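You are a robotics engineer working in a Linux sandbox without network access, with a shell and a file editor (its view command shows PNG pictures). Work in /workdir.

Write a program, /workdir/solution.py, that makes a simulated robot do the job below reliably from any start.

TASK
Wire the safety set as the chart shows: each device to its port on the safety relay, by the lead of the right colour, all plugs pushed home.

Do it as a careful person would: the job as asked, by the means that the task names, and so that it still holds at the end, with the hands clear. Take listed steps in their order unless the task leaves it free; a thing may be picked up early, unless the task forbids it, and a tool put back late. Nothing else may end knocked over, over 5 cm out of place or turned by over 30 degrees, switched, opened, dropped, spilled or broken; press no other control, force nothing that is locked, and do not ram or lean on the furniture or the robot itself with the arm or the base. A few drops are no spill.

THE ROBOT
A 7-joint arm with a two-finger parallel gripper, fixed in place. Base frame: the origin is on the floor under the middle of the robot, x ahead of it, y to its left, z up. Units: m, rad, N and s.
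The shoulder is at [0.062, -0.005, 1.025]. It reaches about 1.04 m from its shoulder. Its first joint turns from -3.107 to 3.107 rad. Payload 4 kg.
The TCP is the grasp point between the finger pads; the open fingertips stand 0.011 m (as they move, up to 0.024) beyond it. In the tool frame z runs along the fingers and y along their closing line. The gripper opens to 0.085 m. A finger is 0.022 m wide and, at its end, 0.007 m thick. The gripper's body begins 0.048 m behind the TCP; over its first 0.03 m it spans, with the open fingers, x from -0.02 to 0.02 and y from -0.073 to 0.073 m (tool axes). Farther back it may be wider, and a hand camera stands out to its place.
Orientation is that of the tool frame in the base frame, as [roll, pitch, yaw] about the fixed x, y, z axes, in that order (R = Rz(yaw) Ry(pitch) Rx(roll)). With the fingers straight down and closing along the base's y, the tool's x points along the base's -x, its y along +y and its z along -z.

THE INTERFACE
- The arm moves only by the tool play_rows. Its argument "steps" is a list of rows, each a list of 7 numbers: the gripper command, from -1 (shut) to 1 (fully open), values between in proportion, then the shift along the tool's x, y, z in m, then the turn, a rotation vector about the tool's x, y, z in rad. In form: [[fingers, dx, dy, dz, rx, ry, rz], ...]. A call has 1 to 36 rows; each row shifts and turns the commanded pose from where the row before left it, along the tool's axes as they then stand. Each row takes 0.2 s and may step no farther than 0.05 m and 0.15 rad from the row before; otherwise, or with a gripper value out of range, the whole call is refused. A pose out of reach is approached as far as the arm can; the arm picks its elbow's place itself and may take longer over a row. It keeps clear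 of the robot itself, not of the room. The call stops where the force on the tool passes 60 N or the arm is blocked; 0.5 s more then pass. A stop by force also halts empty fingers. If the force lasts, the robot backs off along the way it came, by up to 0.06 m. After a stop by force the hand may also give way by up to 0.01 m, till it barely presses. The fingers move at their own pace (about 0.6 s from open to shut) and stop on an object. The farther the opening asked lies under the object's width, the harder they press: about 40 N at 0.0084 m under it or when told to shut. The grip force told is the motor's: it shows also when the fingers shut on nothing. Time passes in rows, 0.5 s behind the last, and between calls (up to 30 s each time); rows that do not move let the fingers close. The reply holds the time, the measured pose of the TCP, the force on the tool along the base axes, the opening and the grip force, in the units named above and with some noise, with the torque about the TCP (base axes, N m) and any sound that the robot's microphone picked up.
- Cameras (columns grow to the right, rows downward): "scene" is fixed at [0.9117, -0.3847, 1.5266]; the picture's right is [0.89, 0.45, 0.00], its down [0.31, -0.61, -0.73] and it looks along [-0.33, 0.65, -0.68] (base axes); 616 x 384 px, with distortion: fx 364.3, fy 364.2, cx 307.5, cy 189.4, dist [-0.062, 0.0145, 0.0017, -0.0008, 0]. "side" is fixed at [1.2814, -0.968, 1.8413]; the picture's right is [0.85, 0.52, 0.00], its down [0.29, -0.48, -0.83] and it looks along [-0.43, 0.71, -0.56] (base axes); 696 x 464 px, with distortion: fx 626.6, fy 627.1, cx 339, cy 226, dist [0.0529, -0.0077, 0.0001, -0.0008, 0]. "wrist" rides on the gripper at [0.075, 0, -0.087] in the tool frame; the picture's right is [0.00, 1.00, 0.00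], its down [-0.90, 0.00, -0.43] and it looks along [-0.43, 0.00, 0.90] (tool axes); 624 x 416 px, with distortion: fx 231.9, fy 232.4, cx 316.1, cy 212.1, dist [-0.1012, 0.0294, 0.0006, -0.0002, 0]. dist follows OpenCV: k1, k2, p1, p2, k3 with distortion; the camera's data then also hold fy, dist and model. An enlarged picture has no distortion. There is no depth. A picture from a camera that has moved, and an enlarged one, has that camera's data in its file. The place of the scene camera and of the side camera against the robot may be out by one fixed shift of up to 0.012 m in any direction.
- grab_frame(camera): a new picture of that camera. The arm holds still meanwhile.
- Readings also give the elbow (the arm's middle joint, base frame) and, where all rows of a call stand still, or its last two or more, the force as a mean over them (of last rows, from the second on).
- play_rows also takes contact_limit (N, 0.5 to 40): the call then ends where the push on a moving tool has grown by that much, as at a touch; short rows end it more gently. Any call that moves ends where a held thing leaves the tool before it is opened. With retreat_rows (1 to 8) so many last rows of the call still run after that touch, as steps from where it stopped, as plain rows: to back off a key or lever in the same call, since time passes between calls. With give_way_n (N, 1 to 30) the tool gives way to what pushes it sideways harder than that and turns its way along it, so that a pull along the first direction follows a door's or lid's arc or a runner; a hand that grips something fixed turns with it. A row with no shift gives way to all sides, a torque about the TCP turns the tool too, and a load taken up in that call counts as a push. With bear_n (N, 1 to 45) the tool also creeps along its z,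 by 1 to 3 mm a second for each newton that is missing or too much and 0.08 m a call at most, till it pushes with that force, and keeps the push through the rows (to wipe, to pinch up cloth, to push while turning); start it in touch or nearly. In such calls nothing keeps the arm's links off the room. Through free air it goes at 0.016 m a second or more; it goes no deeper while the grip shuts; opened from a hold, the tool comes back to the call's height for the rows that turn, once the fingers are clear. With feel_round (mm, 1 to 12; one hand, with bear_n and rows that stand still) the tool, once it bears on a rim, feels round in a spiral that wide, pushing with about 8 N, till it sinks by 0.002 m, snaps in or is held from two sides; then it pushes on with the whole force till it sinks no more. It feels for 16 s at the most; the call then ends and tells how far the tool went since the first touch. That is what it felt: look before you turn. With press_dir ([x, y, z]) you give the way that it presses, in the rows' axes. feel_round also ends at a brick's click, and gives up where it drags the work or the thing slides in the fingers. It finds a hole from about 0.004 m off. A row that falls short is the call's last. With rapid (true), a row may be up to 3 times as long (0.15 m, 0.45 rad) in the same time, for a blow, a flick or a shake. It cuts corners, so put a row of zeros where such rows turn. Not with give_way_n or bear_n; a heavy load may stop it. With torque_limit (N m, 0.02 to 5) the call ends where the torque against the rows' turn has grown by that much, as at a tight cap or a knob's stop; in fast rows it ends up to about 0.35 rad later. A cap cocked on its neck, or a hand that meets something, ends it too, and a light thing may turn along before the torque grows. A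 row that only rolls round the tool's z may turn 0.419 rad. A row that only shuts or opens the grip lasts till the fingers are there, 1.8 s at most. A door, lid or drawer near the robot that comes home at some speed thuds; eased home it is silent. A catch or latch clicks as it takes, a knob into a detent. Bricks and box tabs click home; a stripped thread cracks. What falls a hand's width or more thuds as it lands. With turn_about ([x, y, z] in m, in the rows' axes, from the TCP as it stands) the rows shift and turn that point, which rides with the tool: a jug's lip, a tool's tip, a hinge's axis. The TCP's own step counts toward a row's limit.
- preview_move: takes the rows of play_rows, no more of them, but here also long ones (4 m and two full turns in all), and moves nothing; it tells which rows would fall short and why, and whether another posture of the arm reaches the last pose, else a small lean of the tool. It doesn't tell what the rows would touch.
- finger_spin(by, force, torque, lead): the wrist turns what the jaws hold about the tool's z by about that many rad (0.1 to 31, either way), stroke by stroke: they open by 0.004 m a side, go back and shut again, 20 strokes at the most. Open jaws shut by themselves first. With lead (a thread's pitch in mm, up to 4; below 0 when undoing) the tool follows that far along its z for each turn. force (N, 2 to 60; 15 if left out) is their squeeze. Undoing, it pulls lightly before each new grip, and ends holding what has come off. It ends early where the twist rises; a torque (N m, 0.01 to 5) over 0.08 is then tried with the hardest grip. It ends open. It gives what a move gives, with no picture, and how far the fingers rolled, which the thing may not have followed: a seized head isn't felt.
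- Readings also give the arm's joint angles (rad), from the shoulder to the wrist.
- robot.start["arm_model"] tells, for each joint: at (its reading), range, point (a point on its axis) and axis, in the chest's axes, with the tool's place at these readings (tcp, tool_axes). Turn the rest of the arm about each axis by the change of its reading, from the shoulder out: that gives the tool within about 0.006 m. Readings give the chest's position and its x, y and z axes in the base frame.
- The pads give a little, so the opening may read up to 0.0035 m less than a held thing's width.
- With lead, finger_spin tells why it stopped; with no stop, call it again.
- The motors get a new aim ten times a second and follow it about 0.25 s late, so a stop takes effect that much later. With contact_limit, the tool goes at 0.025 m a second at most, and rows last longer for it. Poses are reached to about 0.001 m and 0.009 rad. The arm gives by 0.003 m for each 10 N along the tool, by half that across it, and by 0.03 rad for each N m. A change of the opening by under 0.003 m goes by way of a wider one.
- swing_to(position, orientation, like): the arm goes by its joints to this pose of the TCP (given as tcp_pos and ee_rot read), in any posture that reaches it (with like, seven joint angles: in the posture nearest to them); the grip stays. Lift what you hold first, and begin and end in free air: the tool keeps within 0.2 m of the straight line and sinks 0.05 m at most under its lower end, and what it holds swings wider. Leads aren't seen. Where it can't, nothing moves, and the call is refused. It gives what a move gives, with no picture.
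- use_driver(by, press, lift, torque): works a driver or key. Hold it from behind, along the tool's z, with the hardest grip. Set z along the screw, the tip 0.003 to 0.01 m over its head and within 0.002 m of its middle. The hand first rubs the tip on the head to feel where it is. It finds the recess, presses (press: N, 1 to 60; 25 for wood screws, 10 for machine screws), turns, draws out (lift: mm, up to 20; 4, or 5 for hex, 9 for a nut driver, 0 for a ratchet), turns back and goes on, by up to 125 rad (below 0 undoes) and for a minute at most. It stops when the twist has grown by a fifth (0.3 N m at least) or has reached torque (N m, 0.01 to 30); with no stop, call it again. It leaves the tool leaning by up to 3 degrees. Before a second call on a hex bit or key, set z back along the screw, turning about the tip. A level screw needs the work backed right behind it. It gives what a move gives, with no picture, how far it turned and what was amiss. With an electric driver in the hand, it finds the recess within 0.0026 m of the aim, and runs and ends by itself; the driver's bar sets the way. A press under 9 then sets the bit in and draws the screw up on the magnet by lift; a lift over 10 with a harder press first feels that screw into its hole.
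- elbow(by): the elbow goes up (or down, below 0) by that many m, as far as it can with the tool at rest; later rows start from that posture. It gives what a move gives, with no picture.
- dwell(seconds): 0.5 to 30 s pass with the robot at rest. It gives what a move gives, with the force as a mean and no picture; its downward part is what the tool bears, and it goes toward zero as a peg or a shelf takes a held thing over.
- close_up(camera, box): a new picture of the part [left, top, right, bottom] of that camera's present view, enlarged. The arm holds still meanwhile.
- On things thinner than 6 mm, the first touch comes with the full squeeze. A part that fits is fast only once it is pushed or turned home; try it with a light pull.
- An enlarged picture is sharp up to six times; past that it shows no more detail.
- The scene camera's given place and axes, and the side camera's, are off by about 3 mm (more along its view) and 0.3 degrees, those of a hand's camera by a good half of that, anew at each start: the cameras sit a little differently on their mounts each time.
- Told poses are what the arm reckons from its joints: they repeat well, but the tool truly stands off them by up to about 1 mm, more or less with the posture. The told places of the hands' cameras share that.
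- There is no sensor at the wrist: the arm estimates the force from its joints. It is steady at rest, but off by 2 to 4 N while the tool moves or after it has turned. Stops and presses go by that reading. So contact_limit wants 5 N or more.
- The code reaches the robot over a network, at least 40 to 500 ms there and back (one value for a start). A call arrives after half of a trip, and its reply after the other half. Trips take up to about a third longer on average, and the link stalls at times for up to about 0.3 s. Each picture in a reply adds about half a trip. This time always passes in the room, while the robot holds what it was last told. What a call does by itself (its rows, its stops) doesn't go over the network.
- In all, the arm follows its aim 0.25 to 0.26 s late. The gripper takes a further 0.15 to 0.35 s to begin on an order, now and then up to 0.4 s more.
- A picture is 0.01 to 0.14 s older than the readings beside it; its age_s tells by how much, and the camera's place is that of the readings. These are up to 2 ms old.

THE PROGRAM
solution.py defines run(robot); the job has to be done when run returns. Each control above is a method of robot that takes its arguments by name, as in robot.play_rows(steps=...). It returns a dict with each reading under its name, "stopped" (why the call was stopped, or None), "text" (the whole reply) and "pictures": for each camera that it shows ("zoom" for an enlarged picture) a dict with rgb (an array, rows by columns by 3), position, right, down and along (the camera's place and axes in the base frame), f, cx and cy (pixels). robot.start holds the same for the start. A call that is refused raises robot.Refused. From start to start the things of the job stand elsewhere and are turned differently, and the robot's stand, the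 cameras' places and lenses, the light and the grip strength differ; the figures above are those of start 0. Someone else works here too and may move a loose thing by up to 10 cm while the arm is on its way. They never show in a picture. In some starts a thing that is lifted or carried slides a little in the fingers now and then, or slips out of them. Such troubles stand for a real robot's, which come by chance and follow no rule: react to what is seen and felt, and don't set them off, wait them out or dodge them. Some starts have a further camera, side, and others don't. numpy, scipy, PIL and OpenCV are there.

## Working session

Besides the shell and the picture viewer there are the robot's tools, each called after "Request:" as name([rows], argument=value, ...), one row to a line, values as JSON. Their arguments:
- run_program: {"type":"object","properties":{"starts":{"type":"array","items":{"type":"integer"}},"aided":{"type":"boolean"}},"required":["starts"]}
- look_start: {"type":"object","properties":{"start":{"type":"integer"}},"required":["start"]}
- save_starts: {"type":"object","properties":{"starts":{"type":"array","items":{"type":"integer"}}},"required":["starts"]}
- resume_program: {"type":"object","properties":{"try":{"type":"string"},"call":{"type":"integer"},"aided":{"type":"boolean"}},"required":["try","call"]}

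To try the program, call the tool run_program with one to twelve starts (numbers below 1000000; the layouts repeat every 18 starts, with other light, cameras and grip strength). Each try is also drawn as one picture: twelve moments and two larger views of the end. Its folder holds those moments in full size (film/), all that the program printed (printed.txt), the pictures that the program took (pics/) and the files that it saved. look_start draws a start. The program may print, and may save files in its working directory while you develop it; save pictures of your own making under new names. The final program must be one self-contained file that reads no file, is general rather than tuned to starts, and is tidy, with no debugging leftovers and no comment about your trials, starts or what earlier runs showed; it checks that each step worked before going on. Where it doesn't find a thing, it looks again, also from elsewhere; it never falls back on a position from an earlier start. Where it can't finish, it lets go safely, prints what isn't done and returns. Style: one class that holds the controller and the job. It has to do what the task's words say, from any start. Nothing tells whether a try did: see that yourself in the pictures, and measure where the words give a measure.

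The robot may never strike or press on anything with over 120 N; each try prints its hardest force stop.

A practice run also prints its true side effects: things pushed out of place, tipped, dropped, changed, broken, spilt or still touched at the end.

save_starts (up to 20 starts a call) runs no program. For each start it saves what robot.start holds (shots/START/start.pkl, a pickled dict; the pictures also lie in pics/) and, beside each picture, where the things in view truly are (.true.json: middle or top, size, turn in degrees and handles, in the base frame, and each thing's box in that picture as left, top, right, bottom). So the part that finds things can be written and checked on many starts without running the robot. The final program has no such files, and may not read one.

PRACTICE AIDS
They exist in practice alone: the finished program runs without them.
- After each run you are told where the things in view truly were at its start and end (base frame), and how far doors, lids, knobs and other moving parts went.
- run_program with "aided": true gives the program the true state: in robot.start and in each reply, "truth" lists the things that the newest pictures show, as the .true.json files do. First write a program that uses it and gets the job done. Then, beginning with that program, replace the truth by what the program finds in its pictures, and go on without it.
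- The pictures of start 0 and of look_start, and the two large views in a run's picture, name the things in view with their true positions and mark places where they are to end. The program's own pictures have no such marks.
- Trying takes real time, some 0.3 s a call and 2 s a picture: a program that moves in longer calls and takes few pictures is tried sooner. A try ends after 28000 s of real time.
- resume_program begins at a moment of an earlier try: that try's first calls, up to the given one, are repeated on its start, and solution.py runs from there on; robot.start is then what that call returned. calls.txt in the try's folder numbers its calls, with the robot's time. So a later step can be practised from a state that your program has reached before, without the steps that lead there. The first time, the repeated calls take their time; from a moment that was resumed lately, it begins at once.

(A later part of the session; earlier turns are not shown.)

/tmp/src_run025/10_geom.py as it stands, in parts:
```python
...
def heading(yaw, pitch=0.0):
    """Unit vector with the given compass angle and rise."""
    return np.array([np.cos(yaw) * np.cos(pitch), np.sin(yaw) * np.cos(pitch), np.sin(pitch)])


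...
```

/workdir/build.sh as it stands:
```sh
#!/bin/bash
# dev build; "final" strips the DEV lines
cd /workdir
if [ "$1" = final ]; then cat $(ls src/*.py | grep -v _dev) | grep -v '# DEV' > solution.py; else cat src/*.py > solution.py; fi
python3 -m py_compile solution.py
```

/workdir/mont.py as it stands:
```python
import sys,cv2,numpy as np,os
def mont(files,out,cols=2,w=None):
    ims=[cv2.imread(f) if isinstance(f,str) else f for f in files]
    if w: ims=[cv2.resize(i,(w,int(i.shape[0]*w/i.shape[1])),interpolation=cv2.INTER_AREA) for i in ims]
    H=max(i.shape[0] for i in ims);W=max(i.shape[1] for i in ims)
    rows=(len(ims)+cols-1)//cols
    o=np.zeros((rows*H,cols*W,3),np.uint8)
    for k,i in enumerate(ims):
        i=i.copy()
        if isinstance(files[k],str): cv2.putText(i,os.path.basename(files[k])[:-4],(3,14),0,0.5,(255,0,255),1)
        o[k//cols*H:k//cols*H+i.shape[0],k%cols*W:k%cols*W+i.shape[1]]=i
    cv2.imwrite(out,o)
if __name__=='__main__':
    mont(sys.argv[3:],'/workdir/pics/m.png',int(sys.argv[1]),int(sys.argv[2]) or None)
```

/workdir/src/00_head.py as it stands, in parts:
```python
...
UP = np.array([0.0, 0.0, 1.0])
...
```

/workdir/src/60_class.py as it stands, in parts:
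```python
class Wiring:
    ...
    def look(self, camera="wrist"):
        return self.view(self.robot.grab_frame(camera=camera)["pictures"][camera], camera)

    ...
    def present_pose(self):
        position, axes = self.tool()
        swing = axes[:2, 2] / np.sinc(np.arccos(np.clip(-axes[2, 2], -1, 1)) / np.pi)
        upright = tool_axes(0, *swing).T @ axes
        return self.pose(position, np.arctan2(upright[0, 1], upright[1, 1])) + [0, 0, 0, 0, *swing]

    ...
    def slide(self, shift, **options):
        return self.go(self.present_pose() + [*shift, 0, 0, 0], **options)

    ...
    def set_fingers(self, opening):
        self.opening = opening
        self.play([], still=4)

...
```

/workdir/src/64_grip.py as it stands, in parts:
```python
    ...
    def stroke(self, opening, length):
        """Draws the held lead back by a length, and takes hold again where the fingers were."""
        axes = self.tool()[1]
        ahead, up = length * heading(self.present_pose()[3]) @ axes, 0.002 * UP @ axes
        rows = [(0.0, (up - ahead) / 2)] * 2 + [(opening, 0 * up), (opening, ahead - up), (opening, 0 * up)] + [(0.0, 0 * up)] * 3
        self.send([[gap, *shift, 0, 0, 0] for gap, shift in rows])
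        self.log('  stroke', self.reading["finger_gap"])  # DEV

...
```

```bash
cd /workdir; cat L; cat t19.py; ls runs | tail -3; ls runs/026* | head -30; W=170 ./L 026 98 | head -90
```

```text
#!/bin/bash
python3 $([ $1 -le 25 ] && echo lg.py || echo lg2.py) "$@" | sed -E 's/ elbow ([0-9.-]*) ([0-9.-]*)//g; s/ !![0-9]+ +stopped in row [0-9]*: the force on the tool changed by as much as was asked; the commanded po?/ TOUCH/g; s/ o28//g; s/ t0\.0//g; s/np.int64//g; s/(~[0-9.]+ ){3,}(~[0-9.]+ ~[0-9.]+)/~~ \2/g; s/ insp#[0-9]+ [a-z]+ [0-9.-]+ out1\.[0-9] fit(0\.[89][0-9]*|1.0)//g' | cut -c1-${W:-300}
# replays the grip planner on the survey views of a run
from dv import *
import re,time
run=int(sys.argv[1]); only=sys.argv[2]; ims=[]
for st in map(int,sys.argv[3:]):
    k=None; start=pickle.load(open(f'runs/{run:03d}_start{st}/start.pkl','rb')); maps={}
    for l in open(f'runs/{run:03d}_start{st}/log.txt'):
        if l.startswith('watch'): k=int(l.split()[1])
        if l.startswith('grip') and (only!='fail' or 'False' in l) and float(l.split()[1])<(600 if st==33 else 1600):
            c=l.split()[2]; v=lv((run,st),k); w=Wiring.__new__(Wiring); w.seated=v['seated']; w.chart=v['chart']; w.start=start; w.origin=v['origin']; w.axes=v['frame']
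            w.sockets=dict(yellow=(.036,.212),blue=(-.036,.142),red=(.072,-.142),orange=(0.,-.21),green=(-.072,-.278))
            w.in_sight=lead_maps(v,w.solids()); w.maps={a:b for a,b in w.in_sight.items() if b.any()}; w.speeds={}; w.bad_grips=[]; w.landings=Counter(); w.log=lambda *a:0; w.find_lead=lambda c:w.in_sight[c].sum()>400
            if only=='all' and w.filled(c) or only=='teth' and not w.filled(c) or only=='fail' and (len(w.filled(c))!=1): continue
            t=time.time(); g=w.find_grip(c); t=time.time()-t
            im=bgr(sample(v,bench_points(0.006)))
            px=lambda p:tuple(np.round(cells(p)[::-1]).astype(int).tolist())
            ctr=g.part[:2] if g else middle_of(w.in_sight[c]) if w.in_sight[c].any() else np.zeros(2)
            if g: cv2.arrowedLine(im,px(g.part[:3]),px(g.part[:3]+.03*heading(g.part[3])),(255,0,255),2)
            i=int(np.clip(cells(ctr)[0],160,470)); j=int(np.clip(cells(ctr)[1],170,1060)); im=np.ascontiguousarray(im[i-160:i+160,j-170:j+170][::-1,::-1])
            cv2.putText(im,f'{st}:{k} {c} {t:.1f}s',(3,20),0,.6,(255,0,255),2)
            if g: cv2.putText(im,'o%d t%.1f l%.2f f%d lie%.1f'%(g.opening*1000,g.tilt,g.tail,g.floor*1000,wrap(g.lie)),(3,310),0,.6,(255,0,255),2)
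            if only=='fail' or g is None or g.tail or g.floor: ims.append((g is None,im))
print(len(ims),sum(a for a,_ in ims)); ims=[b for _,b in sorted(ims,key=lambda t:t[0])]; show(ims[:32],8,190)
026_start80
026_start87
026_start98
runs/026_start105:
calls.txt
film
film.png
log.txt
pics
printed.txt
solution.py
start.pkl
states.pkl
v001.pkl
v002.pkl
v003.pkl
v004.pkl
v005.pkl
v006.pkl
v007.pkl
v008.pkl
v009.pkl
v010.pkl
v011.pkl
v012.pkl
v013.pkl
v014.pkl
v015.pkl
v016.pkl
v017.pkl
v018.pkl
v019.pkl
v020.pkl
 TOUCH
104 red: pick(0.07,0.27,4.6 t0.15 cable-0.192 lie-5.3) park([-0.155 -0.49 ] 1.18 -0.13)
182 orange: pick(-0.08,-0.20,-1.5 c0.1) #40 first(-0.1 -0.21 1.0 0.0) h-0.8 push-0.2
265 orange: NOGRIP pull(-0.21) !!289  heard: pop first(-0.1 -0.21 1.0 0.45) h-0.2 push-0.5
344 orange: pick(-0.12,0.10,1.3 c-1.0) #63 second(0.0) h1.6 push-0.3
413 red: NOGRIP
465 red: NOGRIP
515 blue: pick(0.19,0.40,-0.1 t0.2 c1.0) #101 fit0.74 first(-0.1 -0.036 1.0 0.0) h-1.4 push-0.2
594 blue: pick(-0.08,0.17,0.9 cable0.064 c-1.0) ~2.8 ~14.7 h14.3 ~14.7 h0.3 second(0.142) h1. push-0.4
663 yellow: pick(0.11,-0.43,0.2 t0.3 cable0.059 c0.8) ~3.2 ~3.2 ~3.5 ~14.7 h7.4 ~14.7 h5.7 first(-0.1 0.036 1.0 0.0) h5.7 push2.3(no snap) push0.8(no snap) h5.3 push0.4
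776 yellow: pick(-0.08,0.28,1.2 c-0.3) #136 second(0.212) h0.9 push-0.2
832 green: pick(0.14,-0.48,-0.1 t0.4 c-1.0) #146 first(-0.1 -0.072 -1.0 0.0) h-2.8 push-0.7
901 green: pick(-0.08,-0.34,-1.3 c0.2) #154 second(-0.278) h-0.8 push-0.8
953 red: NOGRIP
992 red: NOGRIP
1031 red: NOGRIP
1071 red: NOGRIP
1110 red: NOGRIP
1149 red: NOGRIP
1190 red: NOGRIP
1230 red: NOGRIP
1267 red: NOGRIP
1306 red: NOGRIP
1345 red: NOGRIP
1383 red: NOGRIP
1422 red: NOGRIP
1461 red: NOGRIP
1499 red: NOGRIP
1539 red: NOGRIP
1577 red: return self.play([(pose[:3], tool_axes(*pose[3:])) for pose in map(self.leaned, path[1:])], **option ~~~~~~~~~^^^^^^^^^^^^^^^^^^^^^^^^^^^^^^^^^^^^^^^^^^^^^^^^^^
```

```bash
cd /workdir; for s in 80 54 72 69 87 105 57 55 56; do echo "== $s"; W=200 ./L 026 $s; done
```

```text
== 80
 TOUCH
93 red: pick(0.11,0.27,4.6 t0.15 cable-0.192 lie-5.6) park([-0.155 -0.49 ] 1.18 -0.13)
165 orange: pick(-0.08,-0.20,-1.5 c0.1) #40 first(-0.1 -0.21 1.0 0.0) h-1. push-0.8
232 orange: pick(-0.13,0.10,1.3 c-1.0) #50 second(0.0) h1.2 push-1.0
288 red: pick(-0.18,-0.36,2.3 cable0.045 c1.0) ~7.2 ~14.8 h10.2 ~14.8 h0.6 first(-0.1 -0.142 1.0 0.0) h1.4 push-0.8
377 red: pick(-0.13,0.06,-3.0 c1.0) #72 second(0.072) h0.6 push-0.0
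448 blue: pick(0.19,0.40,-0.1 t0.2 c1.0) #82 first(-0.1 -0.036 1.0 0.0) h-1.4 push-0.8
511 blue: pick(-0.06,0.17,0.9 cable0.069 c-0.9) ~2.9 ~14.8 h19.3 ~14.8 h-1.1 second(0.142) h-0.3 push-0.6
569 yellow: pick(0.11,-0.43,0.2 t0.3 cable0.064 c0.9) ~~ ~3.2 ~3.2 park([-0.08 0.44] -0.59 0.98) slide#105yellow:[0.0038,-0.0052]
658 yellow: pick(0.19,0.23,5.6 o38 cable0.089 c-1.0) ~8.6 ~14.8 h1.4 first(-0.1 0.036 1.0 1.0) h0.9 push-0.7
722 yellow: NOGRIP pull(0.036) !!743  heard: pop first(-0.1 0.212 -1.0 1.0) h-0.5 push-0.0
783 yellow: NOGRIP pull(0.212) !!805  heard: pop first(-0.1 0.036 1.0 1.45) h-0.4 push-0.4
845 green: pick(0.07,-0.47,6.2 t0.2 cable0.079 c-1.0) ~~ ~3.2 ~3.2 park([-0.08 0.44] -0.59 0.97)
926 green: pick(0.17,0.28,-0.9 c-1.0) #135 first(-0.1 -0.072 -1.0 0.0) h0.4 push-0.6
983 green: NOGRIP pull(-0.072) !!1001  heard: pop first(-0.1 -0.072 -1.0 0.45) h-0.2 push-0.9
1034 green: pick(-0.07,-0.25,5.8 t0.4 cable0.144 c1.0) ~~ ~3.2 ~3.2 aside [-0.1268 -0.1816]
1108 yellow: pick(-0.20,0.33,2.1 c1.0) #150 second(0.212) h0.8 push-0.3
1158 green: pick(-0.10,-0.33,-0.9 c1.0) #156 second(-0.278) h-0.2 push-1.2 END 1227.2 [] {'red': (1), 'orange': (0), 'blue': (0), 'yellow': (3)
== 54
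 TOUCH
88 red: pick(0.04,0.29,4.5 t0.15 cable-0.192 lie-5.0) park([-0.11 0.32] 1.57 0.99)
153 orange: pick(-0.10,0.24,1.7 c-0.1) #44 first(-0.1 -0.21 1.0 0.07) h1.2 push-1.0
231 orange: pick(-0.09,0.10,1.2 c-1.0) #56 second(0.0) h0.4 push-0.4
283 red: pick(-0.12,0.50,2.4 c1.0) #68 first(-0.1 -0.142 1.0 0.0) h2.2 push-0.5
362 red: pick(-0.09,0.13,1.7 c1.0) #80 second(0.072) h1.8 push-0.3
418 yellow: pick(-0.06,-0.35,-0.6 c1.0) #92 first(-0.1 0.036 1.0 0.0) h-0.1 push-0.5
479 yellow: pick(-0.06,0.21,0.6 cable0.084 c-1.0) ~3.2 ~7.3 ~14.7 h12.8 ~14.5 h-0.5 second(0.212) h-0.2 push-0.3
537 blue: pick(0.16,0.39,-0.1 t0.3 c1.0) #114 first(-0.1 -0.036 1.0 0.16) h-2.7 push-0.9
595 blue: pick(-0.08,0.25,1.0 c-1.0) #122 second(0.142) h0.5 push-0.6
636 green: pick(0.02,-0.47,0.4 t0.4 cable0.064 c-1.0) ~~ ~3.2 ~3.2 park([-0.08 0.44] -0.59 1.02)
704 green: pick(-0.09,0.47,1.9 c-1.0) #136 first(-0.1 -0.072 -1.0 0.0) h0.4 push-0.5
753 green: pick(-0.05,-0.35,-1.2 c0.2) #142 second(-0.278) h-0.1 push-1.0 END 812.6 [] {'red': (1), 'orange': (0), 'yellow': (0), 'blue': (0),
== 72
 TOUCH
97 red: pick(0.04,0.29,4.6 t0.15 cable-0.192 lie-5.1) park([-0.11 0.32] 1.57 0.99) slide#31red:[-0.0014,0.0014]
147 red: pick(-0.06,0.46,1.5 o38 cable0.144 c1.0) ~~ ~3.2 ~3.6 park([-0.155 -0.16 ] 1.57 1.1) TOUCH
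253 red: pick(-0.13,0.09,1.5 c1.0) #44 first(-0.14 -0.142 1.0 0.38) h1.3 push-0.3
337 red: pick(-0.13,0.08,1.0 c-1.0) #58 second(0.072) h0.4 push0.3
402 yellow: pick(-0.06,-0.36,-0.6 c1.0) #72 first(-0.1 0.036 1.0 0.0) h-0.3 push-0.3
473 yellow: pick(-0.14,0.23,1.1 cable0.069 c-1.0) ~3.2 ~14.8 h8.2 ~14.8 h0.3 second(0.212) h0.6 push-0.4
540 orange: pick(-0.08,0.16,1.5 cable0.059 c-0.6) ~3.2 ~14.8 h22.5 ~14.8 h2.2 first(-0.1 0.0 -1.0 0.0) h2.1 push-0.2
622 orange: pick(-0.14,-0.32,-1.5 c0.8) #110 second(-0.21) h-0.7 push-0.2
677 blue: pick(0.16,0.39,-0.1 t0.3 c1.0) #120 first(-0.12 -0.036 1.0 0.06) h-3.3 push1.2
737 blue: pick(-0.14,0.13,1.1 cable0.129 c-1.0) ~~ ~2.8 ~2.8 aside [-0.1078 0.1017]
810 blue: pick(-0.12,0.15,1.9 c1.0) #134 second(0.142) h0.8 push-1.1
866 green: pick(-0.01,-0.49,0.1 t0.2 cable0.089 c-0.7) ~~ ~3.6 ~3.6 park([-0.08 0.44] -0.59 1.01)
945 green: pick(-0.12,0.47,2.4 c-0.8) #148 first(-0.1 -0.072 -1.0 0.0) h0.5 push-0.5
1001 green: pick(-0.12,-0.36,-1.5 c0.2) #154 second(-0.278) h-1.5 push0.1 END 1070.3 [] {'red': (2), 'yellow': (0), 'orange': (0), 'blue': (1)
== 69
 TOUCH
100 orange: pick(-0.12,0.12,1.7 c0.2) #28 first(-0.1 -0.21 1.0 0.0) h0.7 push-0.4
181 orange: pick(-0.14,0.11,1.5 c-1.0) #38 second(0.0) h0.5 push-0.4
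239 red: pick(0.14,0.29,-0.2 t0.1 c1.0) #48 first(-0.1 -0.142 1.0 0.0) h0.6 push-0.8
312 red: pick(-0.10,0.04,0.9 cable0.059 c-1.0) ~9.2 ~14.9 h9.1 ~14.9 h1.6 second(0.072) h1.2 push-0.5
378 blue: pick(0.07,0.39,-0.6 c1.0) #70 first(-0.1 -0.036 1.0 0.0) h1.1 push-0.9
438 blue: pick(-0.06,0.16,0.8 cable0.064 c-0.9) ~2.4 ~14.9 h17.6 ~14.9 h-0. second(0.142) h-0.2 push-1.2
497 yellow: NOGRIP
508 yellow: NOGRIP
518 yellow: NOGRIP
530 green: pick(0.00,-0.47,-0.3 t0.2 c-1.0) #103 first(-0.1 -0.072 -1.0 0.0) h-0.9 push-0.9
593 green: pick(-0.09,-0.23,5.8 cable0.144 c1.0) ~~ ~6.8 ~14.9 h18.8 ~14.9 h6.6 second(-0.278) h7.2 push-1.6
666 yellow: NOGRIP
676 yellow: NOGRIP
687 yellow: NOGRIP
698 yellow: NOGRIP
709 yellow: pick(0.09,-0.37,0.6 o26 t0.45 cable-0.192 lie0.7) park([-0.14 -0.52] 1.18 0.38)
762 yellow: pick(-0.12,-0.39,0.6 c-1.0) not there 147 [-0.111 -0.3867 0.0078 0.5984 0. ]
782 yellow: pick(-0.12,-0.39,0.5 c-1.0) #153 first(-0.1 0.036 1.0 1.0) h1.1 push-1.1
838 yellow: pick(-0.11,0.17,0.1 c-1.0) #159 second(0.212) h0.5 push-0.6 END 902.4 [] {'orange': (0), 'red': (0), 'blue': (0), 'yellow': (9),
== 87
 TOUCH
87 orange: pick(-0.07,-0.27,-1.5 c0.1) #28 first(-0.1 -0.21 1.0 0.0) h1.5 push-0.1
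147 orange: pick(-0.13,0.10,1.4 c-1.0) #38 second(0.0) h0.7 push-0.6
199 red: pick(0.14,0.29,-0.2 t0.1 c1.0) #48 first(-0.1 -0.142 1.0 0.0) h0.5 push-0.8
266 red: pick(-0.16,-0.04,0.4 cable0.149 c-1.0) ~~ ~2.9 ~15.7 h21.2 ~14.8 h7.5 ~14.8 h7. second(0.072) h7.6 push-0.8
352 blue: pick(0.08,0.39,-0.6 t0.1 c1.0) #71 first(-0.1 -0.036 1.0 0.0) h0.2 push-0.5
406 blue: pick(-0.10,0.11,0.5 cable0.089 c-1.0) ~2.9 ~2.9 ~15.1 h19.4 ~14.8 h6. second(0.142) h6.1 push-0.2
460 yellow: NOGRIP
469 yellow: NOGRIP
477 yellow: pick(0.09,-0.37,-2.7 t-0.3 cable-0.192 lie4.0) park([-0.14 0.41] -1.18 0.35)
541 green: pick(0.00,-0.47,-0.3 t0.2 c-1.0) #107 fit0.68 first(-0.1 -0.072 -1.0 0.0) h-2.9 push0.1
603 green: pick(-0.11,-0.33,-1.3 c0.5) #115 second(-0.278) h0.5 push-0.4
646 yellow: pick(-0.22,0.26,2.2 c-1.0) #123 first(-0.1 0.036 1.0 1.0) h1.1 push-0.4
704 yellow: pick(-0.12,0.17,0.3 c-1.0) #129 second(0.212) h-0.4 push-0.0 END 759.7 [] {'orange': (0), 'red': (0), 'blue': (0), 'yellow': (3),
== 105
 TOUCH
86 orange: pick(-0.12,0.12,1.7 c0.2) #28 first(-0.1 -0.21 1.0 0.0) h1.1 push-0.9
159 orange: pick(-0.06,0.12,1.3 t0.2 c-0.9) #38 fit0.7 second(0.0) h0.7 push-0.4
208 red: pick(0.14,0.29,-0.2 t0.1 c1.0) #48 first(-0.1 -0.142 1.0 0.0) h0.1 push-0.6
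272 red: NOGRIP pull(-0.142) !!289  heard: pop first(-0.1 -0.142 1.0 0.45) h-0.4 push-0.7
332 red: pick(-0.09,0.02,0.6 o26 cable0.084 c-1.0) ~2.5 ~7.2 ~14.8 h19.7 ~14.8 h0.3 second(0.072) h0.7 push-0.8
392 blue: pick(0.07,0.40,-0.6 c1.0) #79 first(-0.1 -0.036 1.0 0.0) h1.4 push-1.1
445 blue: pick(-0.07,0.15,0.8 cable0.064 c-0.8) ~2.5 ~14.8 h17.6 ~14.8 h-0.3 second(0.142) h-0.2 push-0.7
496 yellow: NOGRIP
504 yellow: NOGRIP
511 yellow: pick(0.07,-0.34,0.8 t0.8 cable-0.192 lie-0.1) missed 0.0
540 green: pick(0.00,-0.47,-0.3 t0.2 c-1.0) #113 first(-0.1 -0.072 -1.0 0.0) h0.4 push-1.3
596 green: pick(-0.09,-0.23,5.8 cable0.149 c1.0) ~~ ~2.5 ~14.8 h19.4 ~14.8 h16.2 ~14.8 h5.4 second(-0.278) h5.9 push-1.6
673 yellow: pick(0.16,-0.14,3.9 t-0.15 cable-0.075 lie-5.2) park([-0.08 0.23] 1.18 1.01) slide#135yellow:[-0.0018,0.0041]
725 yellow: pick(-0.01,0.45,0.9 o38 cable0.055 c0.2) ~~ ~2.2 ~36.0 missed 0.036
764 yellow: pick(0.00,0.46,-0.7 c-1.0) #142 first(-0.1 0.036 1.0 1.0) h1. push-1.1
811 yellow: pick(-0.13,0.26,2.2 c1.0) #148 second(0.212) h1.4 push-0.7 END 879.3 [] {'orange': (0), 'red': (1), 'blue': (0), 'yellow': (5),
== 57
 TOUCH
105 red: pick(0.17,0.34,0.2 t0.3 c-1.0) #30 fit0.74 first(-0.11 0.072 -1.0 0.34) h-0.3 push-0.0
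191 red: NOGRIP pull(0.072) !!212  heard: pop first(-0.11 0.072 -1.0 0.79) h0.2 push-0.2
270 red: pick(-0.10,-0.15,5.1 cable0.059 c0.8) ~15.1 h16.9 ~14.8 h0.3 second(-0.142) h1.5 push-0.7
348 orange: pick(-0.06,0.14,1.6 c0.0) #73 first(-0.14 -0.21 1.0 0.14) h1.1 push-0.6
428 orange: pick(-0.15,0.10,1.4 c-1.0) #85 second(0.0) h0.1 push-0.5
489 blue: pick(0.06,0.43,0.3 t0.2 c1.0) #97 fit0.73 first(-0.1 -0.036 1.0 0.0) h-1.2 push-0.1
559 blue: pick(-0.06,0.16,0.9 cable0.119 c-0.9) ~3.6 ~3.1 ~2.9 ~15.1 h18.7 ~14.8 h-1. second(0.142) h-1.1 push-0.2
633 yellow: pick(0.01,-0.40,-0.1 c1.0) #119 first(-0.1 0.036 1.0 0.0) h0.9 push-0.8
694 yellow: pick(-0.08,0.19,0.6 t0.2 cable0.109 c-1.0) ~2.9 ~3.6 ~7.3 ~14.8 h9.4 ~14.8 h-0.8 second(0.212) h-1. push-0.3
759 green: pick(0.08,-0.51,0.1 t0.4 cable0.059 c-1.0) ~~ ~3.1 ~2.9 park([-0.08 0.44] -0.59 1.04) slide#140green:[0.003,0.0017]
840 green: pick(0.16,0.32,-0.0 o38 t0.3 cable0.05 c-0.4) ~3.1 ~14.8 h15.3 ~14.8 h3.8 first(-0.1 -0.072 -1.0 0.0) h4.4 push-1.7
905 green: NOGRIP pull(-0.072) !!923  heard: pop first(-0.1 -0.072 -1.0 0.45) h-1.6 push-0.3
958 green: NOGRIP pull(-0.072) !!979  heard: pop first(-0.1 -0.072 -1.0 0.9) h-0.1 push-1.0
1014 green: NOGRIP pull(-0.072) !!1033  heard: pop first(-0.1 -0.072 -1.0 1.35) h-0.3 push-0.8
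1069 green: pick(-0.17,-0.31,4.0 cable0.069 c-1.0) ~3.1 ~3.1 ~14.8 held#165 [ 25.5 -0.5 -0.1 -126.8 -369.5] 0.75 ~15.6 h1.1 second(-0.278) h2.6 push-0.9(no snap) push-1.6(no snap) doubt 168 green -0.2
1150 green: NOGRIP pull(-0.278) second(-0.278) h-1. push-1.9 END 1212.5 [] {'red': (1), 'orange': (0), 'blue': (0), 'yellow': (0)
== 55
 TOUCH [[0.0, 0.0, 0.77, 0.0, 0.0], [0.0, 0.0, 0.0, 0.0, 0.93], [1.0, 0.0, 0.0, 0.0, 0.0], [0.0, 1.0, 0.0,  [[0.49, 0.97, 0.66, 0.55, 0.45], [0.77, 0.5, 0.51, 0.99, 0.42], [0.98, 0.45, 0.59, 0.65, 0.3
110 orange: pick(-0.10,0.23,1.5 c0.1) #30 first(-0.1 -0.21 1.0 0.0) h-0.1 push-0.1
187 orange: pick(-0.10,0.10,1.1 c-1.0) #40 second(0.0) h0.2 push-1.0
243 red: pick(0.13,0.31,-0.2 c0.5) #52 first(-0.1 -0.142 1.0 0.03) h1.3 push-0.7
315 red: pick(-0.09,-0.26,-1.6 c-1.0) #62 second(0.072) h-0.8 push-0.6
375 blue: pick(-0.03,0.37,-0.3 c1.0) #72 first(-0.1 -0.036 1.0 0.0) h-0.1 push-1.0
431 blue: pick(-0.08,0.16,0.9 cable0.059 c-0.8) ~7.6 ~14.9 h4.8 second(0.142) h5.8 push-1.3
487 yellow: pick(0.01,-0.39,-0.2 c1.0) #91 first(-0.1 0.036 1.0 0.0) h1.5 push-1.1
548 yellow: pick(-0.16,0.28,1.5 c-0.8) #99 second(0.212) h0.6 push-0.8
597 green: pick(0.03,-0.49,0.4 c-1.0) #107 first(-0.1 -0.072 -1.0 0.0) h0.4 push-0.9
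652 green: pick(-0.10,-0.22,5.6 cable0.119 c1.0) ~~ ~7.9 ~15.1 h21.6 ~14.9 h1.8 second(-0.278) h1.7 push-1.0 END 740.1 [] {'orange': (0), 'red': (0), 'blue': (0), 'yellow': (0),
== 56
 TOUCH
99 orange: pick(-0.11,0.20,1.6 c0.2) #28 first(-0.1 -0.21 1.0 0.0) h-0. push-0.5
169 orange: pick(-0.11,0.10,1.2 c-1.0) #38 second(0.0) h0.4 push-0.8
226 red: pick(0.17,0.31,0.1 c1.0) #50 first(-0.1 -0.142 1.0 0.0) h1.3 push-1.1
292 red: NOGRIP pull(-0.142) !!312  heard: pop first(-0.1 -0.142 1.0 0.45) h0.3 push-0.7
357 red: pick(-0.10,0.02,0.6 cable0.099 c-1.0) ~~ ~12.5 ~14.9 h1. second(0.072) h0.6 push-0.6
419 blue: pick(-0.03,0.39,-0.1 c1.0) #80 first(-0.1 -0.036 1.0 0.0) h1.4 push-0.6
475 blue: NOGRIP pull(-0.036) !!496  heard: pop first(-0.1 -0.036 1.0 0.45) h0.3 push-0.4
532 blue: pick(-0.09,0.09,0.4 cable0.069 c-1.0) ~2.4 ~14.9 h22.5 ~14.4 h-0.8 second(0.142) h-0.6 push-0.8
584 yellow: pick(0.19,-0.38,0.2 t0.2 c1.0) #105 fit0.78 first(-0.1 0.036 1.0 0.0) h-0.2 push-0.1
641 yellow: pick(-0.10,0.18,0.6 cable0.099 c-1.0) ~3.1 ~3.1 ~2.9 ~14.9 h21.8 ~14.9 h-0.4 second(0.212) h-0.6 push-0.2
700 green: pick(0.03,-0.45,5.7 cable0.08 c-0.5) ~~ ~2.9 ~2.9 park([-0.08 0.41] -0.39 0.94)
776 green: pick(-0.09,0.47,2.1 c-1.0) #129 first(-0.1 -0.072 -1.0 0.0) h0.5 push-0.9
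827 green: pick(-0.07,-0.35,-1.3 c0.2) #135 second(-0.278) h0.9 push-1.0 END 891.4 [] {'orange': (0), 'red': (1), 'blue': (1), 'yellow': (0),
```

```bash
cd /workdir; grep -n "watch\|^T \|grip\|park" runs/026_start98/log.txt | sed -n 1,40p | cut -c1-220; cat dv.py; cat v2.py
```

```text
32:T 19 86.7 y0.14,-0.35 y0.17,-0.40 b0.19,0.46 b0.19,0.40 r0.16,0.23 r0.19,0.19 o-0.08,0.19 o-0.08,-0.20 g0.12,-0.48 g0.12,-0.53
34:watch 21 92.2 [-0.08 -0.01] ['orange'] 
36:watch 23 98.6 [0.14 0.22] ['red', 'blue'] 
38:watch 25 106.4 [ 0.09 -0.41] ['yellow', 'green'] 
41:watch 27 114.3 [0.14 0.22] ['red', 'blue'] 
42:grip 114.3 red True
50:park 134.7 red [-0.155 -0.49 ] 1.18 -0.13
56:T 29 153.0 y0.14,-0.35 y0.17,-0.40 b0.19,0.46 b0.19,0.40 r-0.15,-0.37 r-0.25,-0.42 o-0.08,0.19 o-0.08,-0.20 g0.12,-0.48 g0.12,-0.53
61:watch 31 166.2 [0.12 0.43] ['blue'] 
63:watch 33 173.0 [-0.08 -0.01] ['orange'] 
65:watch 35 179.6 [ 0.09 -0.41] ['yellow', 'green'] 
67:watch 37 185.0 [-0.12 -0.4 ] ['yellow'] 
70:watch 39 191.8 [-0.08 -0.01] ['orange'] 
71:grip 191.8 orange True
95:T 43 241.7 y0.14,-0.35 y0.17,-0.40 b0.19,0.46 b0.19,0.40 r-0.22,-0.38 r-0.24,-0.40 o-0.27,-0.23 o-0.02,-0.21 g0.12,-0.48 g0.12,-0.53
98:watch 45 251.5 [-0.12 -0.4 ] ['yellow'] 
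100:watch 47 257.4 [ 0.05 -0.5 ] ['yellow', 'green'] 
104:watch 49 268.4 [0.12 0.43] ['blue'] 
107:watch 51 276.1 [-0.08 -0.1 ] ['orange'] 
108:grip 276.1 orange False
129:T 54 324.7 y0.14,-0.35 y0.17,-0.40 b0.19,0.46 b0.19,0.40 r-0.22,-0.38 r-0.24,-0.40 o-0.11,0.10 o-0.02,-0.21 g0.12,-0.48 g0.12,-0.53
132:watch 56 333.0 [-0.12 -0.4 ] ['yellow'] 
134:watch 58 338.2 [ 0.05 -0.5 ] ['yellow', 'green'] 
136:watch 60 347.1 [0.12 0.43] ['blue'] 
141:watch 62 356.9 [-0.11 -0.07] ['orange'] 
142:grip 356.9 orange True
161:T 66 392.3 y0.14,-0.35 y0.17,-0.40 b0.19,0.46 b0.19,0.40 r-0.22,-0.38 r-0.24,-0.40 o-0.02,0.00 o-0.02,-0.21 g0.12,-0.48 g0.12,-0.53
164:watch 68 401.5 [0.12 0.43] ['blue'] 
166:watch 70 410.2 [-0.12 -0.4 ] ['yellow'] 
168:watch 72 415.6 [ 0.05 -0.5 ] ['yellow', 'green'] 
171:watch 74 421.1 [-0.15 -0.37] ['yellow'] 
178:grip 451.3 red False
179:T 81 451.3 y0.14,-0.35 y0.17,-0.40 b0.19,0.46 b0.19,0.40 r-0.22,-0.38 r-0.24,-0.40 o-0.02,0.00 o-0.02,-0.21 g0.12,-0.48 g0.12,-0.53
181:watch 83 458.6 [0.  0.4] ['blue'] 
183:watch 85 467.9 [ 0.09 -0.41] ['yellow', 'green'] 
186:watch 87 476.2 [0.01 0.32] ['blue'] 
193:grip 501.8 red False
194:T 94 501.8 y0.14,-0.35 y0.17,-0.40 b0.19,0.46 b0.19,0.40 r-0.22,-0.38 r-0.24,-0.40 o-0.02,0.00 o-0.02,-0.21 g0.12,-0.48 g0.12,-0.53
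196:watch 96 509.2 [0.  0.4] ['blue'] 
198:watch 98 517.8 [ 0.09 -0.41] ['yellow', 'green'] 
import pickle, glob, os, sys, cv2, numpy as np
np.set_printoptions(precision=4, suppress=True, linewidth=200)
from solution import *
from mont import mont
def rd(n): return '/workdir/runs/%03d_start%d' % n if isinstance(n, tuple) else glob.glob(f'/workdir/runs/{n:03d}_*')[0]
def lv(run, k):
    v = pickle.load(open(f'{rd(run)}/v{k:03d}.pkl', 'rb'))
    v['rgb'] = cv2.imdecode(v['rgb'], 1).astype(np.float32) / 240
    return v
def bgr(im, text=None):
    im = np.ascontiguousarray(np.clip(im[..., ::-1] * 255, 0, 255).astype(np.uint8))
    if text is not None: cv2.putText(im, str(text), (3, 14), 0, 0.5, (255, 0, 255), 1)
    return im
def show(ims, cols=3, w=None): mont(ims, '/workdir/pics/m.png', cols, w)
def draw_fit(v,pose,text=None):
    import solution
    im=bgr(v['rgb'],text)
    for L in project(v,plug_edges(pose,v['eye'])):
        cv2.polylines(im,[np.round(np.nan_to_num(L)*8).astype(np.int32)],False,(0,255,0),1,cv2.LINE_AA,3)
    f,c,m=solution.DBG
    for p,k in zip(f.reshape(-1,2),c.ravel()):
        if np.isfinite(p).all(): cv2.circle(im,tuple(np.round(p).astype(int).tolist()),1,(255,0,255) if k else (255,255,0),-1)
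    return im
COL=dict(red=(0,0,255),orange=(0,140,255),yellow=(0,230,230),green=(0,180,0),blue=(255,80,0))
def draw_map(v,solids,text=None,cable=True):
    im=bgr(sample(v,bench_points(0.006))*0.7+0.2)
    maps=lead_maps(v,solids)
    px=lambda p:tuple(np.round(cells(p)[::-1]).astype(int).tolist())
    for c,m in maps.items():
        im[m>0]=COL[c]
    for c,m in maps.items():
        for p in find_plugs(m): cv2.arrowedLine(im,px(p[:3]-.014*heading(p[3])),px(p[:3]+.036*heading(p[3])),(0,0,0),2)
        if cable:
          for p in find_cable(m): cv2.line(im,px(p[:3]-.004*heading(p[3]+1.57)),px(p[:3]+.004*heading(p[3]+1.57)),(0,0,0),1)
    im=np.ascontiguousarray(im[::-1,::-1])
    if text is not None: cv2.putText(im, str(text), (3, 24), 0, 0.8, (255, 0, 255), 2)
    return im
if __name__ == '__main__':
    run = eval(sys.argv[1]); show([bgr(lv(run, int(k))['rgb'], k) for k in sys.argv[4:]], int(sys.argv[2]), int(sys.argv[3]) or None)
# v2.py cols width run:start:k[r] ...
import sys
from dv import *
ims = []
for a in sys.argv[3:]:
    r, s, k = a.split(':')
    v = lv((int(r), int(s)), int(k.rstrip('r')))
    ims.append(bgr(v['rgb'], a) if k.endswith('r') else draw_map(v, [box_corners(b) for b in RACK_BOXES], f"{a} t{v['t']:.0f}", False))
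show(ims, int(sys.argv[1]), int(sys.argv[2]) or None)
```

```bash
cd /workdir; python3 v2.py 3 520 26:98:29r 26:98:43r 26:98:37r 26:98:45r 26:98:74r 26:98:81r
```

```text
(no output)
```

View /workdir/pics/m.png

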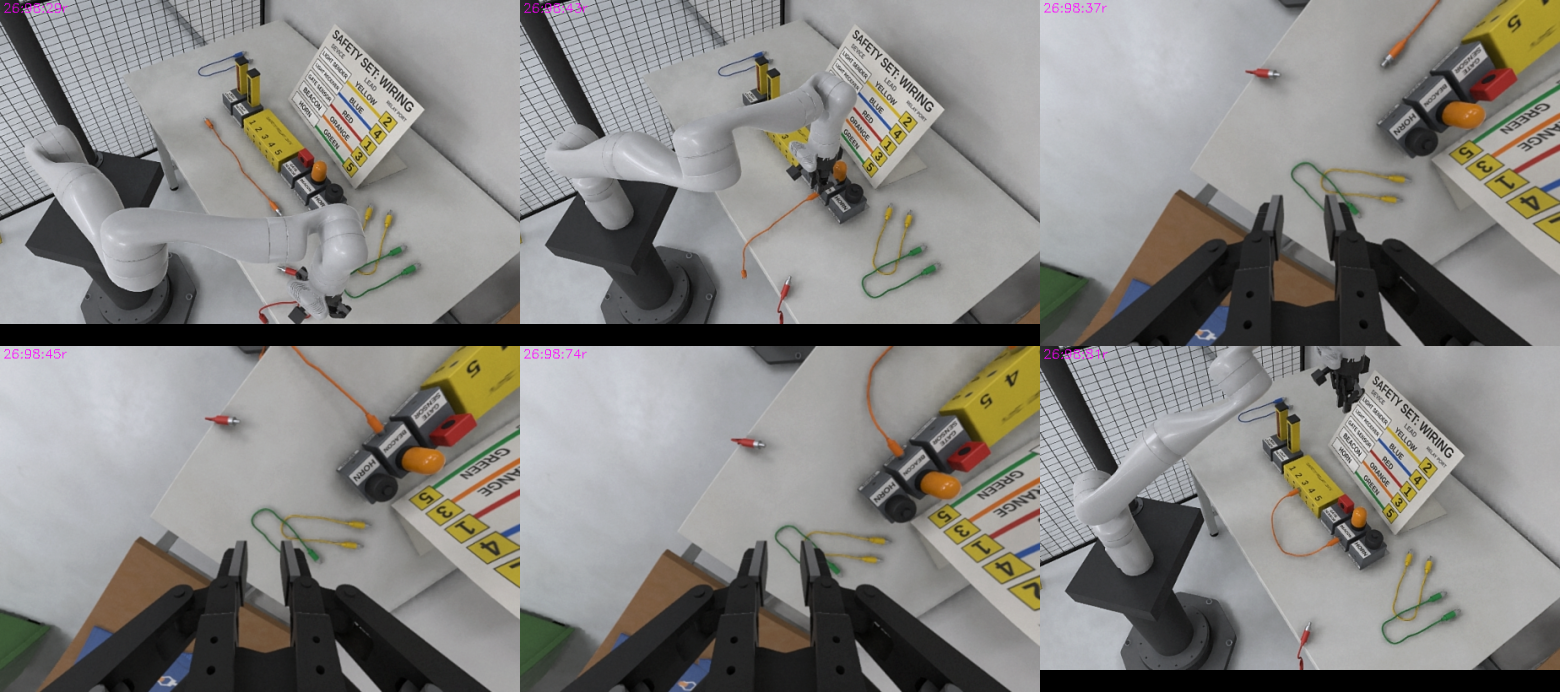

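```bash
cd /workdir; cat mkexp.py; cat e1.py | head -40; grep -n "pick\|stroke\|park" runs/026_start56/log.txt | tail -22 | cut -c1-200; awk '$0 ~ /play_rows|close_up/' runs/026_start56/calls.txt | awk -F'[ :]+' '{print}' | grep -n " 7[01][0-9]\.[0-9]" | head -20 | cut -c1-160
```

```text
# python3 mkexp.py RUN START CALL exp.py : builds solution.py that resumes at that call with the saved state
import sys, pickle, base64, subprocess, os, re, numpy as np, zlib
subprocess.run('./build.sh')
run, start, call, exp = int(sys.argv[1]), int(sys.argv[2]), int(sys.argv[3]), sys.argv[4]
d = 'runs/%03d_start%d' % (run, start)
t = [float(l.split()[1]) for l in open(d + '/calls.txt') if l.split()[0] == str(call)][0]
if os.path.exists(d + '/states.pkl'):
    f = open(d + '/states.pkl', 'rb'); S = []
    try:
        while True: S.append(pickle.load(f))
    except EOFError: pass
    state = min(S, key=lambda s: abs(s[0] - t))[1]
    st = pickle.load(open(d + '/start.pkl', 'rb'))
else:
    st = pickle.load(open(f'shots/{start}/start.pkl', 'rb'))
    v = pickle.load(open(d + '/v020.pkl', 'rb')); L = open(d + '/log.txt').read()
    nums = lambda s: np.array(s.split(), float)
    state = dict(origin=v['origin'], axes=v['frame'], mount_error=nums(re.findall(r'mount \[([^]]*)\]', L)[-1]) / 1000,
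                 chart=nums(re.findall(r'chart \[[^]]*\] \S+ \[([^]]*)\]', L)[-1]), opening=0.0)
state['dumps'] = 0
st = {k: v for k, v in st.items() if k != 'truth'}
blob = base64.b64encode(zlib.compress(pickle.dumps((st, state)))).decode()
s = open('solution.py').read()
s += f'''

def run(robot):
    import pickle, base64, zlib
    st, state = pickle.loads(zlib.decompress(base64.b64decode("{blob}")))
    class R: start = st
    w = Wiring(R)
    w.robot, w.reading = robot, robot.start
    w.__dict__.update(state); w.hold = Hold(*w.hold)
    try: experiment(w)
    except KeyboardInterrupt: print('dev limit')

''' + open(exp).read()
open('solution.py', 'w').write(s)
print('resume at', t)
def experiment(w):
    def watch(c, n, tag):
        for _ in range(n):
            w.reading = w.robot.dwell(seconds=2.5); w.watch(c, tag=tag)
    c = 'green'
    maps = w.look_over([0.0, -0.48])
    part, pose, opening = next(w.cable_grips(maps, c))
    w.watch(c, tag='before')
    w.opening = opening
    w.travel(pose + [0, 0, 0.02, 0, 0, 0])
    watch(c, 2, 'hover')
    w.pick(c, part, pose, opening)
    watch(c, 2, 'gripped')
    w.set_fingers(opening); w.slide([0, 0, 0.1])
    watch(c, 4, 'released')
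    c = 'yellow'
    maps = w.look_over([-0.02, -0.37])
    g = w.plug_grips(maps, c)[0]
    w.watch(c, tag='before')
    w.pick(c, *g)
    w.slide([0, 0, 0.02]); w.slide([0, 0, -0.019])
    w.set_fingers(g[2]); w.slide([0, 0, 0.1])
    watch(c, 4, 'released')
    w.travel(w.pose([-0.1, 0.2, 0.3], 0.0))
    watch(c, 2, 'away'); watch('green', 2, 'away')
269:pick 541.0 blue [-0.0901  0.0882  0.0021  0.4399] 0.028 0.0 0.0 0.0 0.069 -1.0 3.142
276:  stroke 0.0024
278:  stroke 0.0149
281:  stroke 0.0144
302:pick 589.3 yellow [ 0.1905 -0.3772  0.0078  0.2284] 0.028 0.2 0.0 0.0 0.0 0.978 3.142
331:pick 650.0 yellow [-0.1008  0.185   0.0021  0.5878] 0.028 0.0 0.0 0.0 0.099 -1.0 3.142
338:  stroke 0.0031
340:  stroke 0.0031
342:  stroke 0.0029
344:  stroke 0.0149
347:  stroke 0.0149
368:pick 705.6 green [ 0.0345 -0.449   0.0021  5.6586] 0.028 0.0 0.0 0.0 0.08 -0.534 3.142
375:  stroke 0.0031
377:  stroke 0.0031
379:  stroke 0.0031
381:  stroke 0.0029
383:  stroke 0.0029
385:  stroke 0.0029
387:  stroke 0.0029
389:park 744.9 green [-0.08  0.41] -0.39 0.94
404:pick 781.8 green [-0.0929  0.4705  0.0078  2.1184] 0.028 0.0 0.0 0.0 0.0 -1.0 3.142
433:pick 834.4 green [-0.0746 -0.3477  0.0078 -1.2816] 0.028 0.0 0.0 0.0 0.0 0.212 3.142
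254:362 700.5 s play_rows
255:366 704.0 s play_rows
256:370 708.0 s play_rows
257:371 710.4 s play_rows
258:372 710.5 s close_up
259:373 711.9 s play_rows
260:374 713.6 s play_rows
261:375 715.4 s play_rows
262:376 718.8 s play_rows
```

```bash
cd /workdir; sed -n 368,392p runs/026_start56/log.txt | cut -c1-200; sed -n 370,380p runs/026_start56/calls.txt; for s in 57 72 80 54; do echo $s; grep -n -A6 "^pick.*green.* 0.0[5-9][0-9] " runs/026_start$s/log.txt | head -8 | cut -c1-150; done
```

```text
pick 705.6 green [ 0.0345 -0.449   0.0021  5.6586] 0.028 0.0 0.0 0.0 0.08 -0.534 3.142
  . 122 708.0 [ 0.035  -0.4497  0.3099] err [ 0.5 -0.6 -0.1] ang [-0.63   0.08  -0.086] F [-0.1 -1.2  0.3] gap 0.0283 J [-0.9  1.  -0.8  0.3 -2.4 -1.8  0. ]
  . 122 710.4 [ 0.034  -0.4486  0.0638] err [-0.5  0.5 -0.3] ang [-0.627 -0.003  0.   ] F [ 0.1 -0.3 -0.8] gap 0.0283 J [-1.   1.2 -0.8  0.7 -2.4 -1.4 -0.1]
  . 123 711.9 [ 0.0366 -0.4502  0.042 ] err [ 0.7  0.  -0.1] ang [-0.618  0.003 -0.004] F [-0.1  0.5  0.4] gap 0.0283 J [-1.   1.3 -0.8  0.8 -2.4 -1.3 -0.1]
  . 123 713.6 [ 0.0353 -0.4503  0.0243] err [-0.6 -0.1  0.2] ang [-0.618  0.001  0.007] F [-0.8 -1.3  0.1] gap 0.0283 J [-1.   1.3 -0.8  0.7 -2.4 -1.3 -0.1]
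  . 123 715.4 [ 0.0354 -0.4503  0.0245] err [0.1 0.  0.2] ang [-0.618  0.001  0.007] F [-0.8 -1.   0.2] gap 0.0031 J [-1.   1.3 -0.8  0.7 -2.4 -1.3 -0.1]
  . 123 718.8 [ 0.035  -0.4499  0.0245] err None ang [-0.627 -0.001  0.007] F [ 0.1 -0.9 -0.4] gap 0.0031 J [-1.   1.3 -0.8  0.7 -2.4 -1.3 -0.1]
  stroke 0.0031
  . 123 722.3 [ 0.0356 -0.4498  0.0243] err None ang [-0.627 -0.002  0.006] F [-0.6 -1.3  0.6] gap 0.0031 J [-1.   1.3 -0.8  0.7 -2.4 -1.3 -0.1]
  stroke 0.0031
  . 123 725.7 [ 0.0358 -0.4494  0.0241] err None ang [-0.625 -0.003  0.004] F [ 0.2 -0.9  1.3] gap 0.0031 J [-1.   1.3 -0.8  0.7 -2.4 -1.3 -0.1]
  stroke 0.0031
  . 123 729.1 [ 0.0353 -0.4499  0.0241] err None ang [-0.623  0.     0.004] F [-0.2 -1.6  0.4] gap 0.0029 J [-1.   1.3 -0.8  0.8 -2.4 -1.3 -0.1]
  stroke 0.0029
  . 123 732.5 [ 0.0354 -0.449   0.0241] err None ang [-0.621 -0.001  0.007] F [ 0.8 -0.9  1. ] gap 0.0029 J [-1.   1.3 -0.8  0.7 -2.4 -1.3 -0.1]
  stroke 0.0029
  . 123 735.9 [ 0.0353 -0.4498  0.0241] err None ang [-0.621 -0.002  0.006] F [-1.4 -2.1  0.3] gap 0.0029 J [-1.   1.3 -0.8  0.7 -2.4 -1.3 -0.1]
  stroke 0.0029
  . 123 739.7 [ 0.0354 -0.4495  0.0241] err None ang [-0.621 -0.003  0.004] F [-0.4 -1.2  0.4] gap 0.0029 J [-1.   1.3 -0.8  0.7 -2.4 -1.3 -0.1]
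  stroke 0.0029
  . 123 744.9 [-0.1017 -0.45    0.4495] err [-1.7 -0.6 -0.5] ang [-0.627  0.101 -0.146] F [ 0.6 -0.4 -1.4] gap 0.0029 J [-1.2  0.7 -0.9  0.5 -2.5 -1.9  0.1]
park 744.9 green [-0.08  0.41] -0.39 0.94
  . 123 753.3 [-0.0668  0.1366  0.4516] err [-282.9 -150.7  137.5] ang [ 2.021  0.029 -0.027] F [ 0.7 -1.3 -0.5] gap 0.0029 J [-0.5  0.5 -1.5  1.2 -2.6 -1.9  1.2]
  . 123 758.9 [0.212  0.2896 0.3171] err None ang [2.753 0.192 0.073] F [ 0.7 -2.2 -1.1] gap 0.0029 J [ 0.2  1.  -1.2  0.4 -2.  -1.7  2.2]
  . 123 765.0 [-0.0811  0.4102  0.052 ] err [-1.1  0.2  2. ] ang [ 2.75  -0.003  0.001] F [ 1.5 -2.4 -1. ] gap 0.0029 J [ 0.2  1.2 -1.2  1.6 -2.  -1.2  1.1]
370 708.0 s play_rows
371 710.4 s play_rows
372 710.5 s close_up
373 711.9 s play_rows
374 713.6 s play_rows
375 715.4 s play_rows
376 718.8 s play_rows
377 722.3 s play_rows
378 725.7 s play_rows
379 729.1 s play_rows
380 732.5 s play_rows
57
358:pick 766.0 green [ 0.0842 -0.5078  0.0021  0.1023] 0.028 0.4 0.0 0.0 0.059 -0.98 3.142
359-  . 136 770.3 [ 0.0744 -0.5087  0.3102] err [0.5 0.1 0.2] ang [ 0.103  0.576 -0.099] F [ 1.6 -0.1 -0.8] gap 0.0276 J [-0.2  1.1 -1.1  0.4 -2.4 -1.
360-  . 136 772.2 [ 0.0745 -0.5085  0.3102] err None ang [ 0.103  0.574 -0.099] F [ 1.7 -0.3 -0.1] gap 0.0276 J [-0.2  1.1 -1.1  0.4 -2.4 -1.3  0.7]
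361-  elbow 1.09 1.07
362-  . 136 775.4 [ 0.0732 -0.5077  0.0673] err [-0.7  1.1  0.8] ang [0.106 0.416 0.034] F [ 1.1 -0.2 -0.3] gap 0.0276 J [-0.1  1.4 -1.1  0.4 -2.4 -1.
363-  . 137 777.5 [ 0.0738 -0.5101  0.0443] err [ 0.   0.3 -0.2] ang [0.153 0.425 0.037] F [1.3 0.6 0. ] gap 0.0276 J [-0.1  1.5 -1.1  0.4 -2.3 -1.2  
364-  . 137 780.1 [ 0.0737 -0.511   0.0267] err [-0.  -0.6  0.2] ang [0.15  0.411 0.045] F [-0.1  0.1  0.1] gap 0.0276 J [-0.1  1.5 -1.1  0.3 -2.3 -1.
--
72
415:pick 872.4 green [-0.0083 -0.4868  0.0021  0.0981] 0.028 0.2 0.0 0.0 0.089 -0.728 3.142
416-  . 141 876.1 [-0.0135 -0.487   0.3102] err [-0.4  0.3  0.2] ang [ 0.1    0.37  -0.149] F [-0.6  0.5  0.4] gap 0.0284 J [-0.2  1.  -0.7  0.4 -2.6 
417-  . 141 879.2 [-0.013  -0.4879  0.0675] err [ 0.  -0.6  1.7] ang [0.101 0.219 0.005] F [ 0.3 -1.4  0. ] gap 0.0284 J [-0.2  1.3 -0.7  0.4 -2.6 -1.
418-  . 142 881.3 [-0.0152 -0.4874  0.0433] err [-0.4  0.3 -0.5] ang [0.146 0.206 0.013] F [1.9 0.8 1.7] gap 0.0284 J [-0.2  1.4 -0.7  0.4 -2.6 -1.3  
419-  . 142 883.0 [-0.0146 -0.4877  0.026 ] err [ 0.2 -0.1  0.2] ang [0.145 0.21  0.019] F [ 0.2 -0.1 -0.4] gap 0.0284 J [-0.2  1.4 -0.7  0.4 -2.6 -1.
420-  . 142 885.7 [-0.0145 -0.4877  0.0263] err [0.1 0.1 0.3] ang [0.145 0.21  0.019] F [-0.9  0.4  0.9] gap 0.0028 J [-0.2  1.4 -0.7  0.4 -2.6 -1.3  
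421-  . 142 889.3 [-0.0144 -0.486   0.0261] err None ang [0.145 0.212 0.02 ] F [ 0.8 -1.8  0.2] gap 0.0028 J [-0.2  1.4 -0.7  0.4 -2.6 -1.3  0.9]
80
393:pick 851.4 green [ 0.0703 -0.4681  0.0021  6.2156] 0.028 0.2 0.0 0.0 0.079 -1.0 3.142
394-  . 128 855.0 [ 0.065  -0.4676  0.31  ] err [-0.5  0.2 -0. ] ang [-0.069  0.37  -0.165] F [-2.3 -0.2  1.3] gap 0.0284 J [-0.1  1.1 -1.   0.3 -2.3 
395-  . 128 857.4 [ 0.0648 -0.4679  0.0662] err [-0.7 -0.   0.4] ang [-0.068  0.217 -0.025] F [0.1 0.8 0.8] gap 0.0284 J [-0.1  1.4 -1.   0.4 -2.3 -1.
396-  . 129 859.5 [ 0.0653 -0.4682  0.0438] err [ 0.1  0.9 -0. ] ang [-0.069  0.194 -0.013] F [0.4 0.5 1.1] gap 0.0284 J [-0.1  1.4 -1.   0.3 -2.3 -1.
397-  . 129 861.3 [ 0.0647 -0.4693  0.0257] err [-0.5 -0.2 -0.1] ang [-0.069  0.198 -0.019] F [-0.1  1.3 -0.3] gap 0.0284 J [-0.1  1.4 -1.   0.4 -2.3 
398-  . 129 863.2 [ 0.0651 -0.4693  0.0263] err [0.4 0.1 0.6] ang [-0.069  0.2   -0.015] F [-0.8 -0.4  1.8] gap 0.0029 J [-0.1  1.4 -1.   0.4 -2.3 -1.
399-  . 129 867.6 [ 0.0651 -0.4697  0.026 ] err None ang [-0.067  0.201 -0.014] F [0.2 1.5 2.3] gap 0.0032 J [-0.1  1.4 -1.   0.3 -2.3 -1.3  0.6]
54
330:pick 641.4 green [ 0.0203 -0.4718  0.0021  0.3673] 0.028 0.4 0.0 0.0 0.064 -1.0 3.142
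331-  . 129 645.0 [ 0.0115 -0.4755  0.3093] err [ 0.8 -0.  -0.7] ang [0.371 0.535 0.002] F [-1.9 -0.5  0.4] gap 0.0285 J [-0.3  1.1 -1.2  0.3 -2.4 -1.
332-  . 129 646.7 [ 0.0112 -0.4755  0.31  ] err None ang [0.37  0.535 0.001] F [-1.  -0.7  1. ] gap 0.0285 J [-0.2  1.1 -0.8  0.3 -2.8 -1.4  1.1]
333-  elbow 1.17 0.85
334-  . 129 649.0 [ 0.0097 -0.4752  0.0659] err [-1.   0.3 -0.6] ang [0.362 0.386 0.13 ] F [-1.1  0.2  1.7] gap 0.0285 J [-0.2  1.4 -0.9  0.4 -2.6 -1.
335-  . 130 650.4 [ 0.0088 -0.4785  0.045 ] err [ 0.2 -0.3  0.5] ang [0.403 0.382 0.145] F [-1.1  0.5  0.4] gap 0.0285 J [-0.2  1.4 -0.9  0.3 -2.6 -1.
336-  . 130 652.0 [ 0.0087 -0.4786  0.0265] err [ 0.  -0.5  0. ] ang [0.403 0.382 0.145] F [-0.4 -0.4  1.2] gap 0.0285 J [-0.2  1.5 -0.9  0.3 -2.6 -1.
```

```bash
cd /workdir; cat > e2.py <<'EOF'
def experiment(w):
    w.look()
    for length in (0.025, 0.025):
        w.stroke(0.028, length); w.look()
    # one stroke in parts
    w.slide(-0.025 * heading(w.present_pose()[3]) + 0.002 * UP); w.look()
    w.set_fingers(0.028); w.look()
    w.slide(0.025 * heading(w.present_pose()[3]) - 0.002 * UP); w.look()
    w.set_fingers(0.0)
    for length in (0.045, 0.045, 0.045):
        if w.reading["finger_gap"] < 0.005:
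            w.stroke(0.028, length); w.look()
EOF
python3 mkexp.py 26 56 375 e2.py
```

```text
resume at 715.4
```

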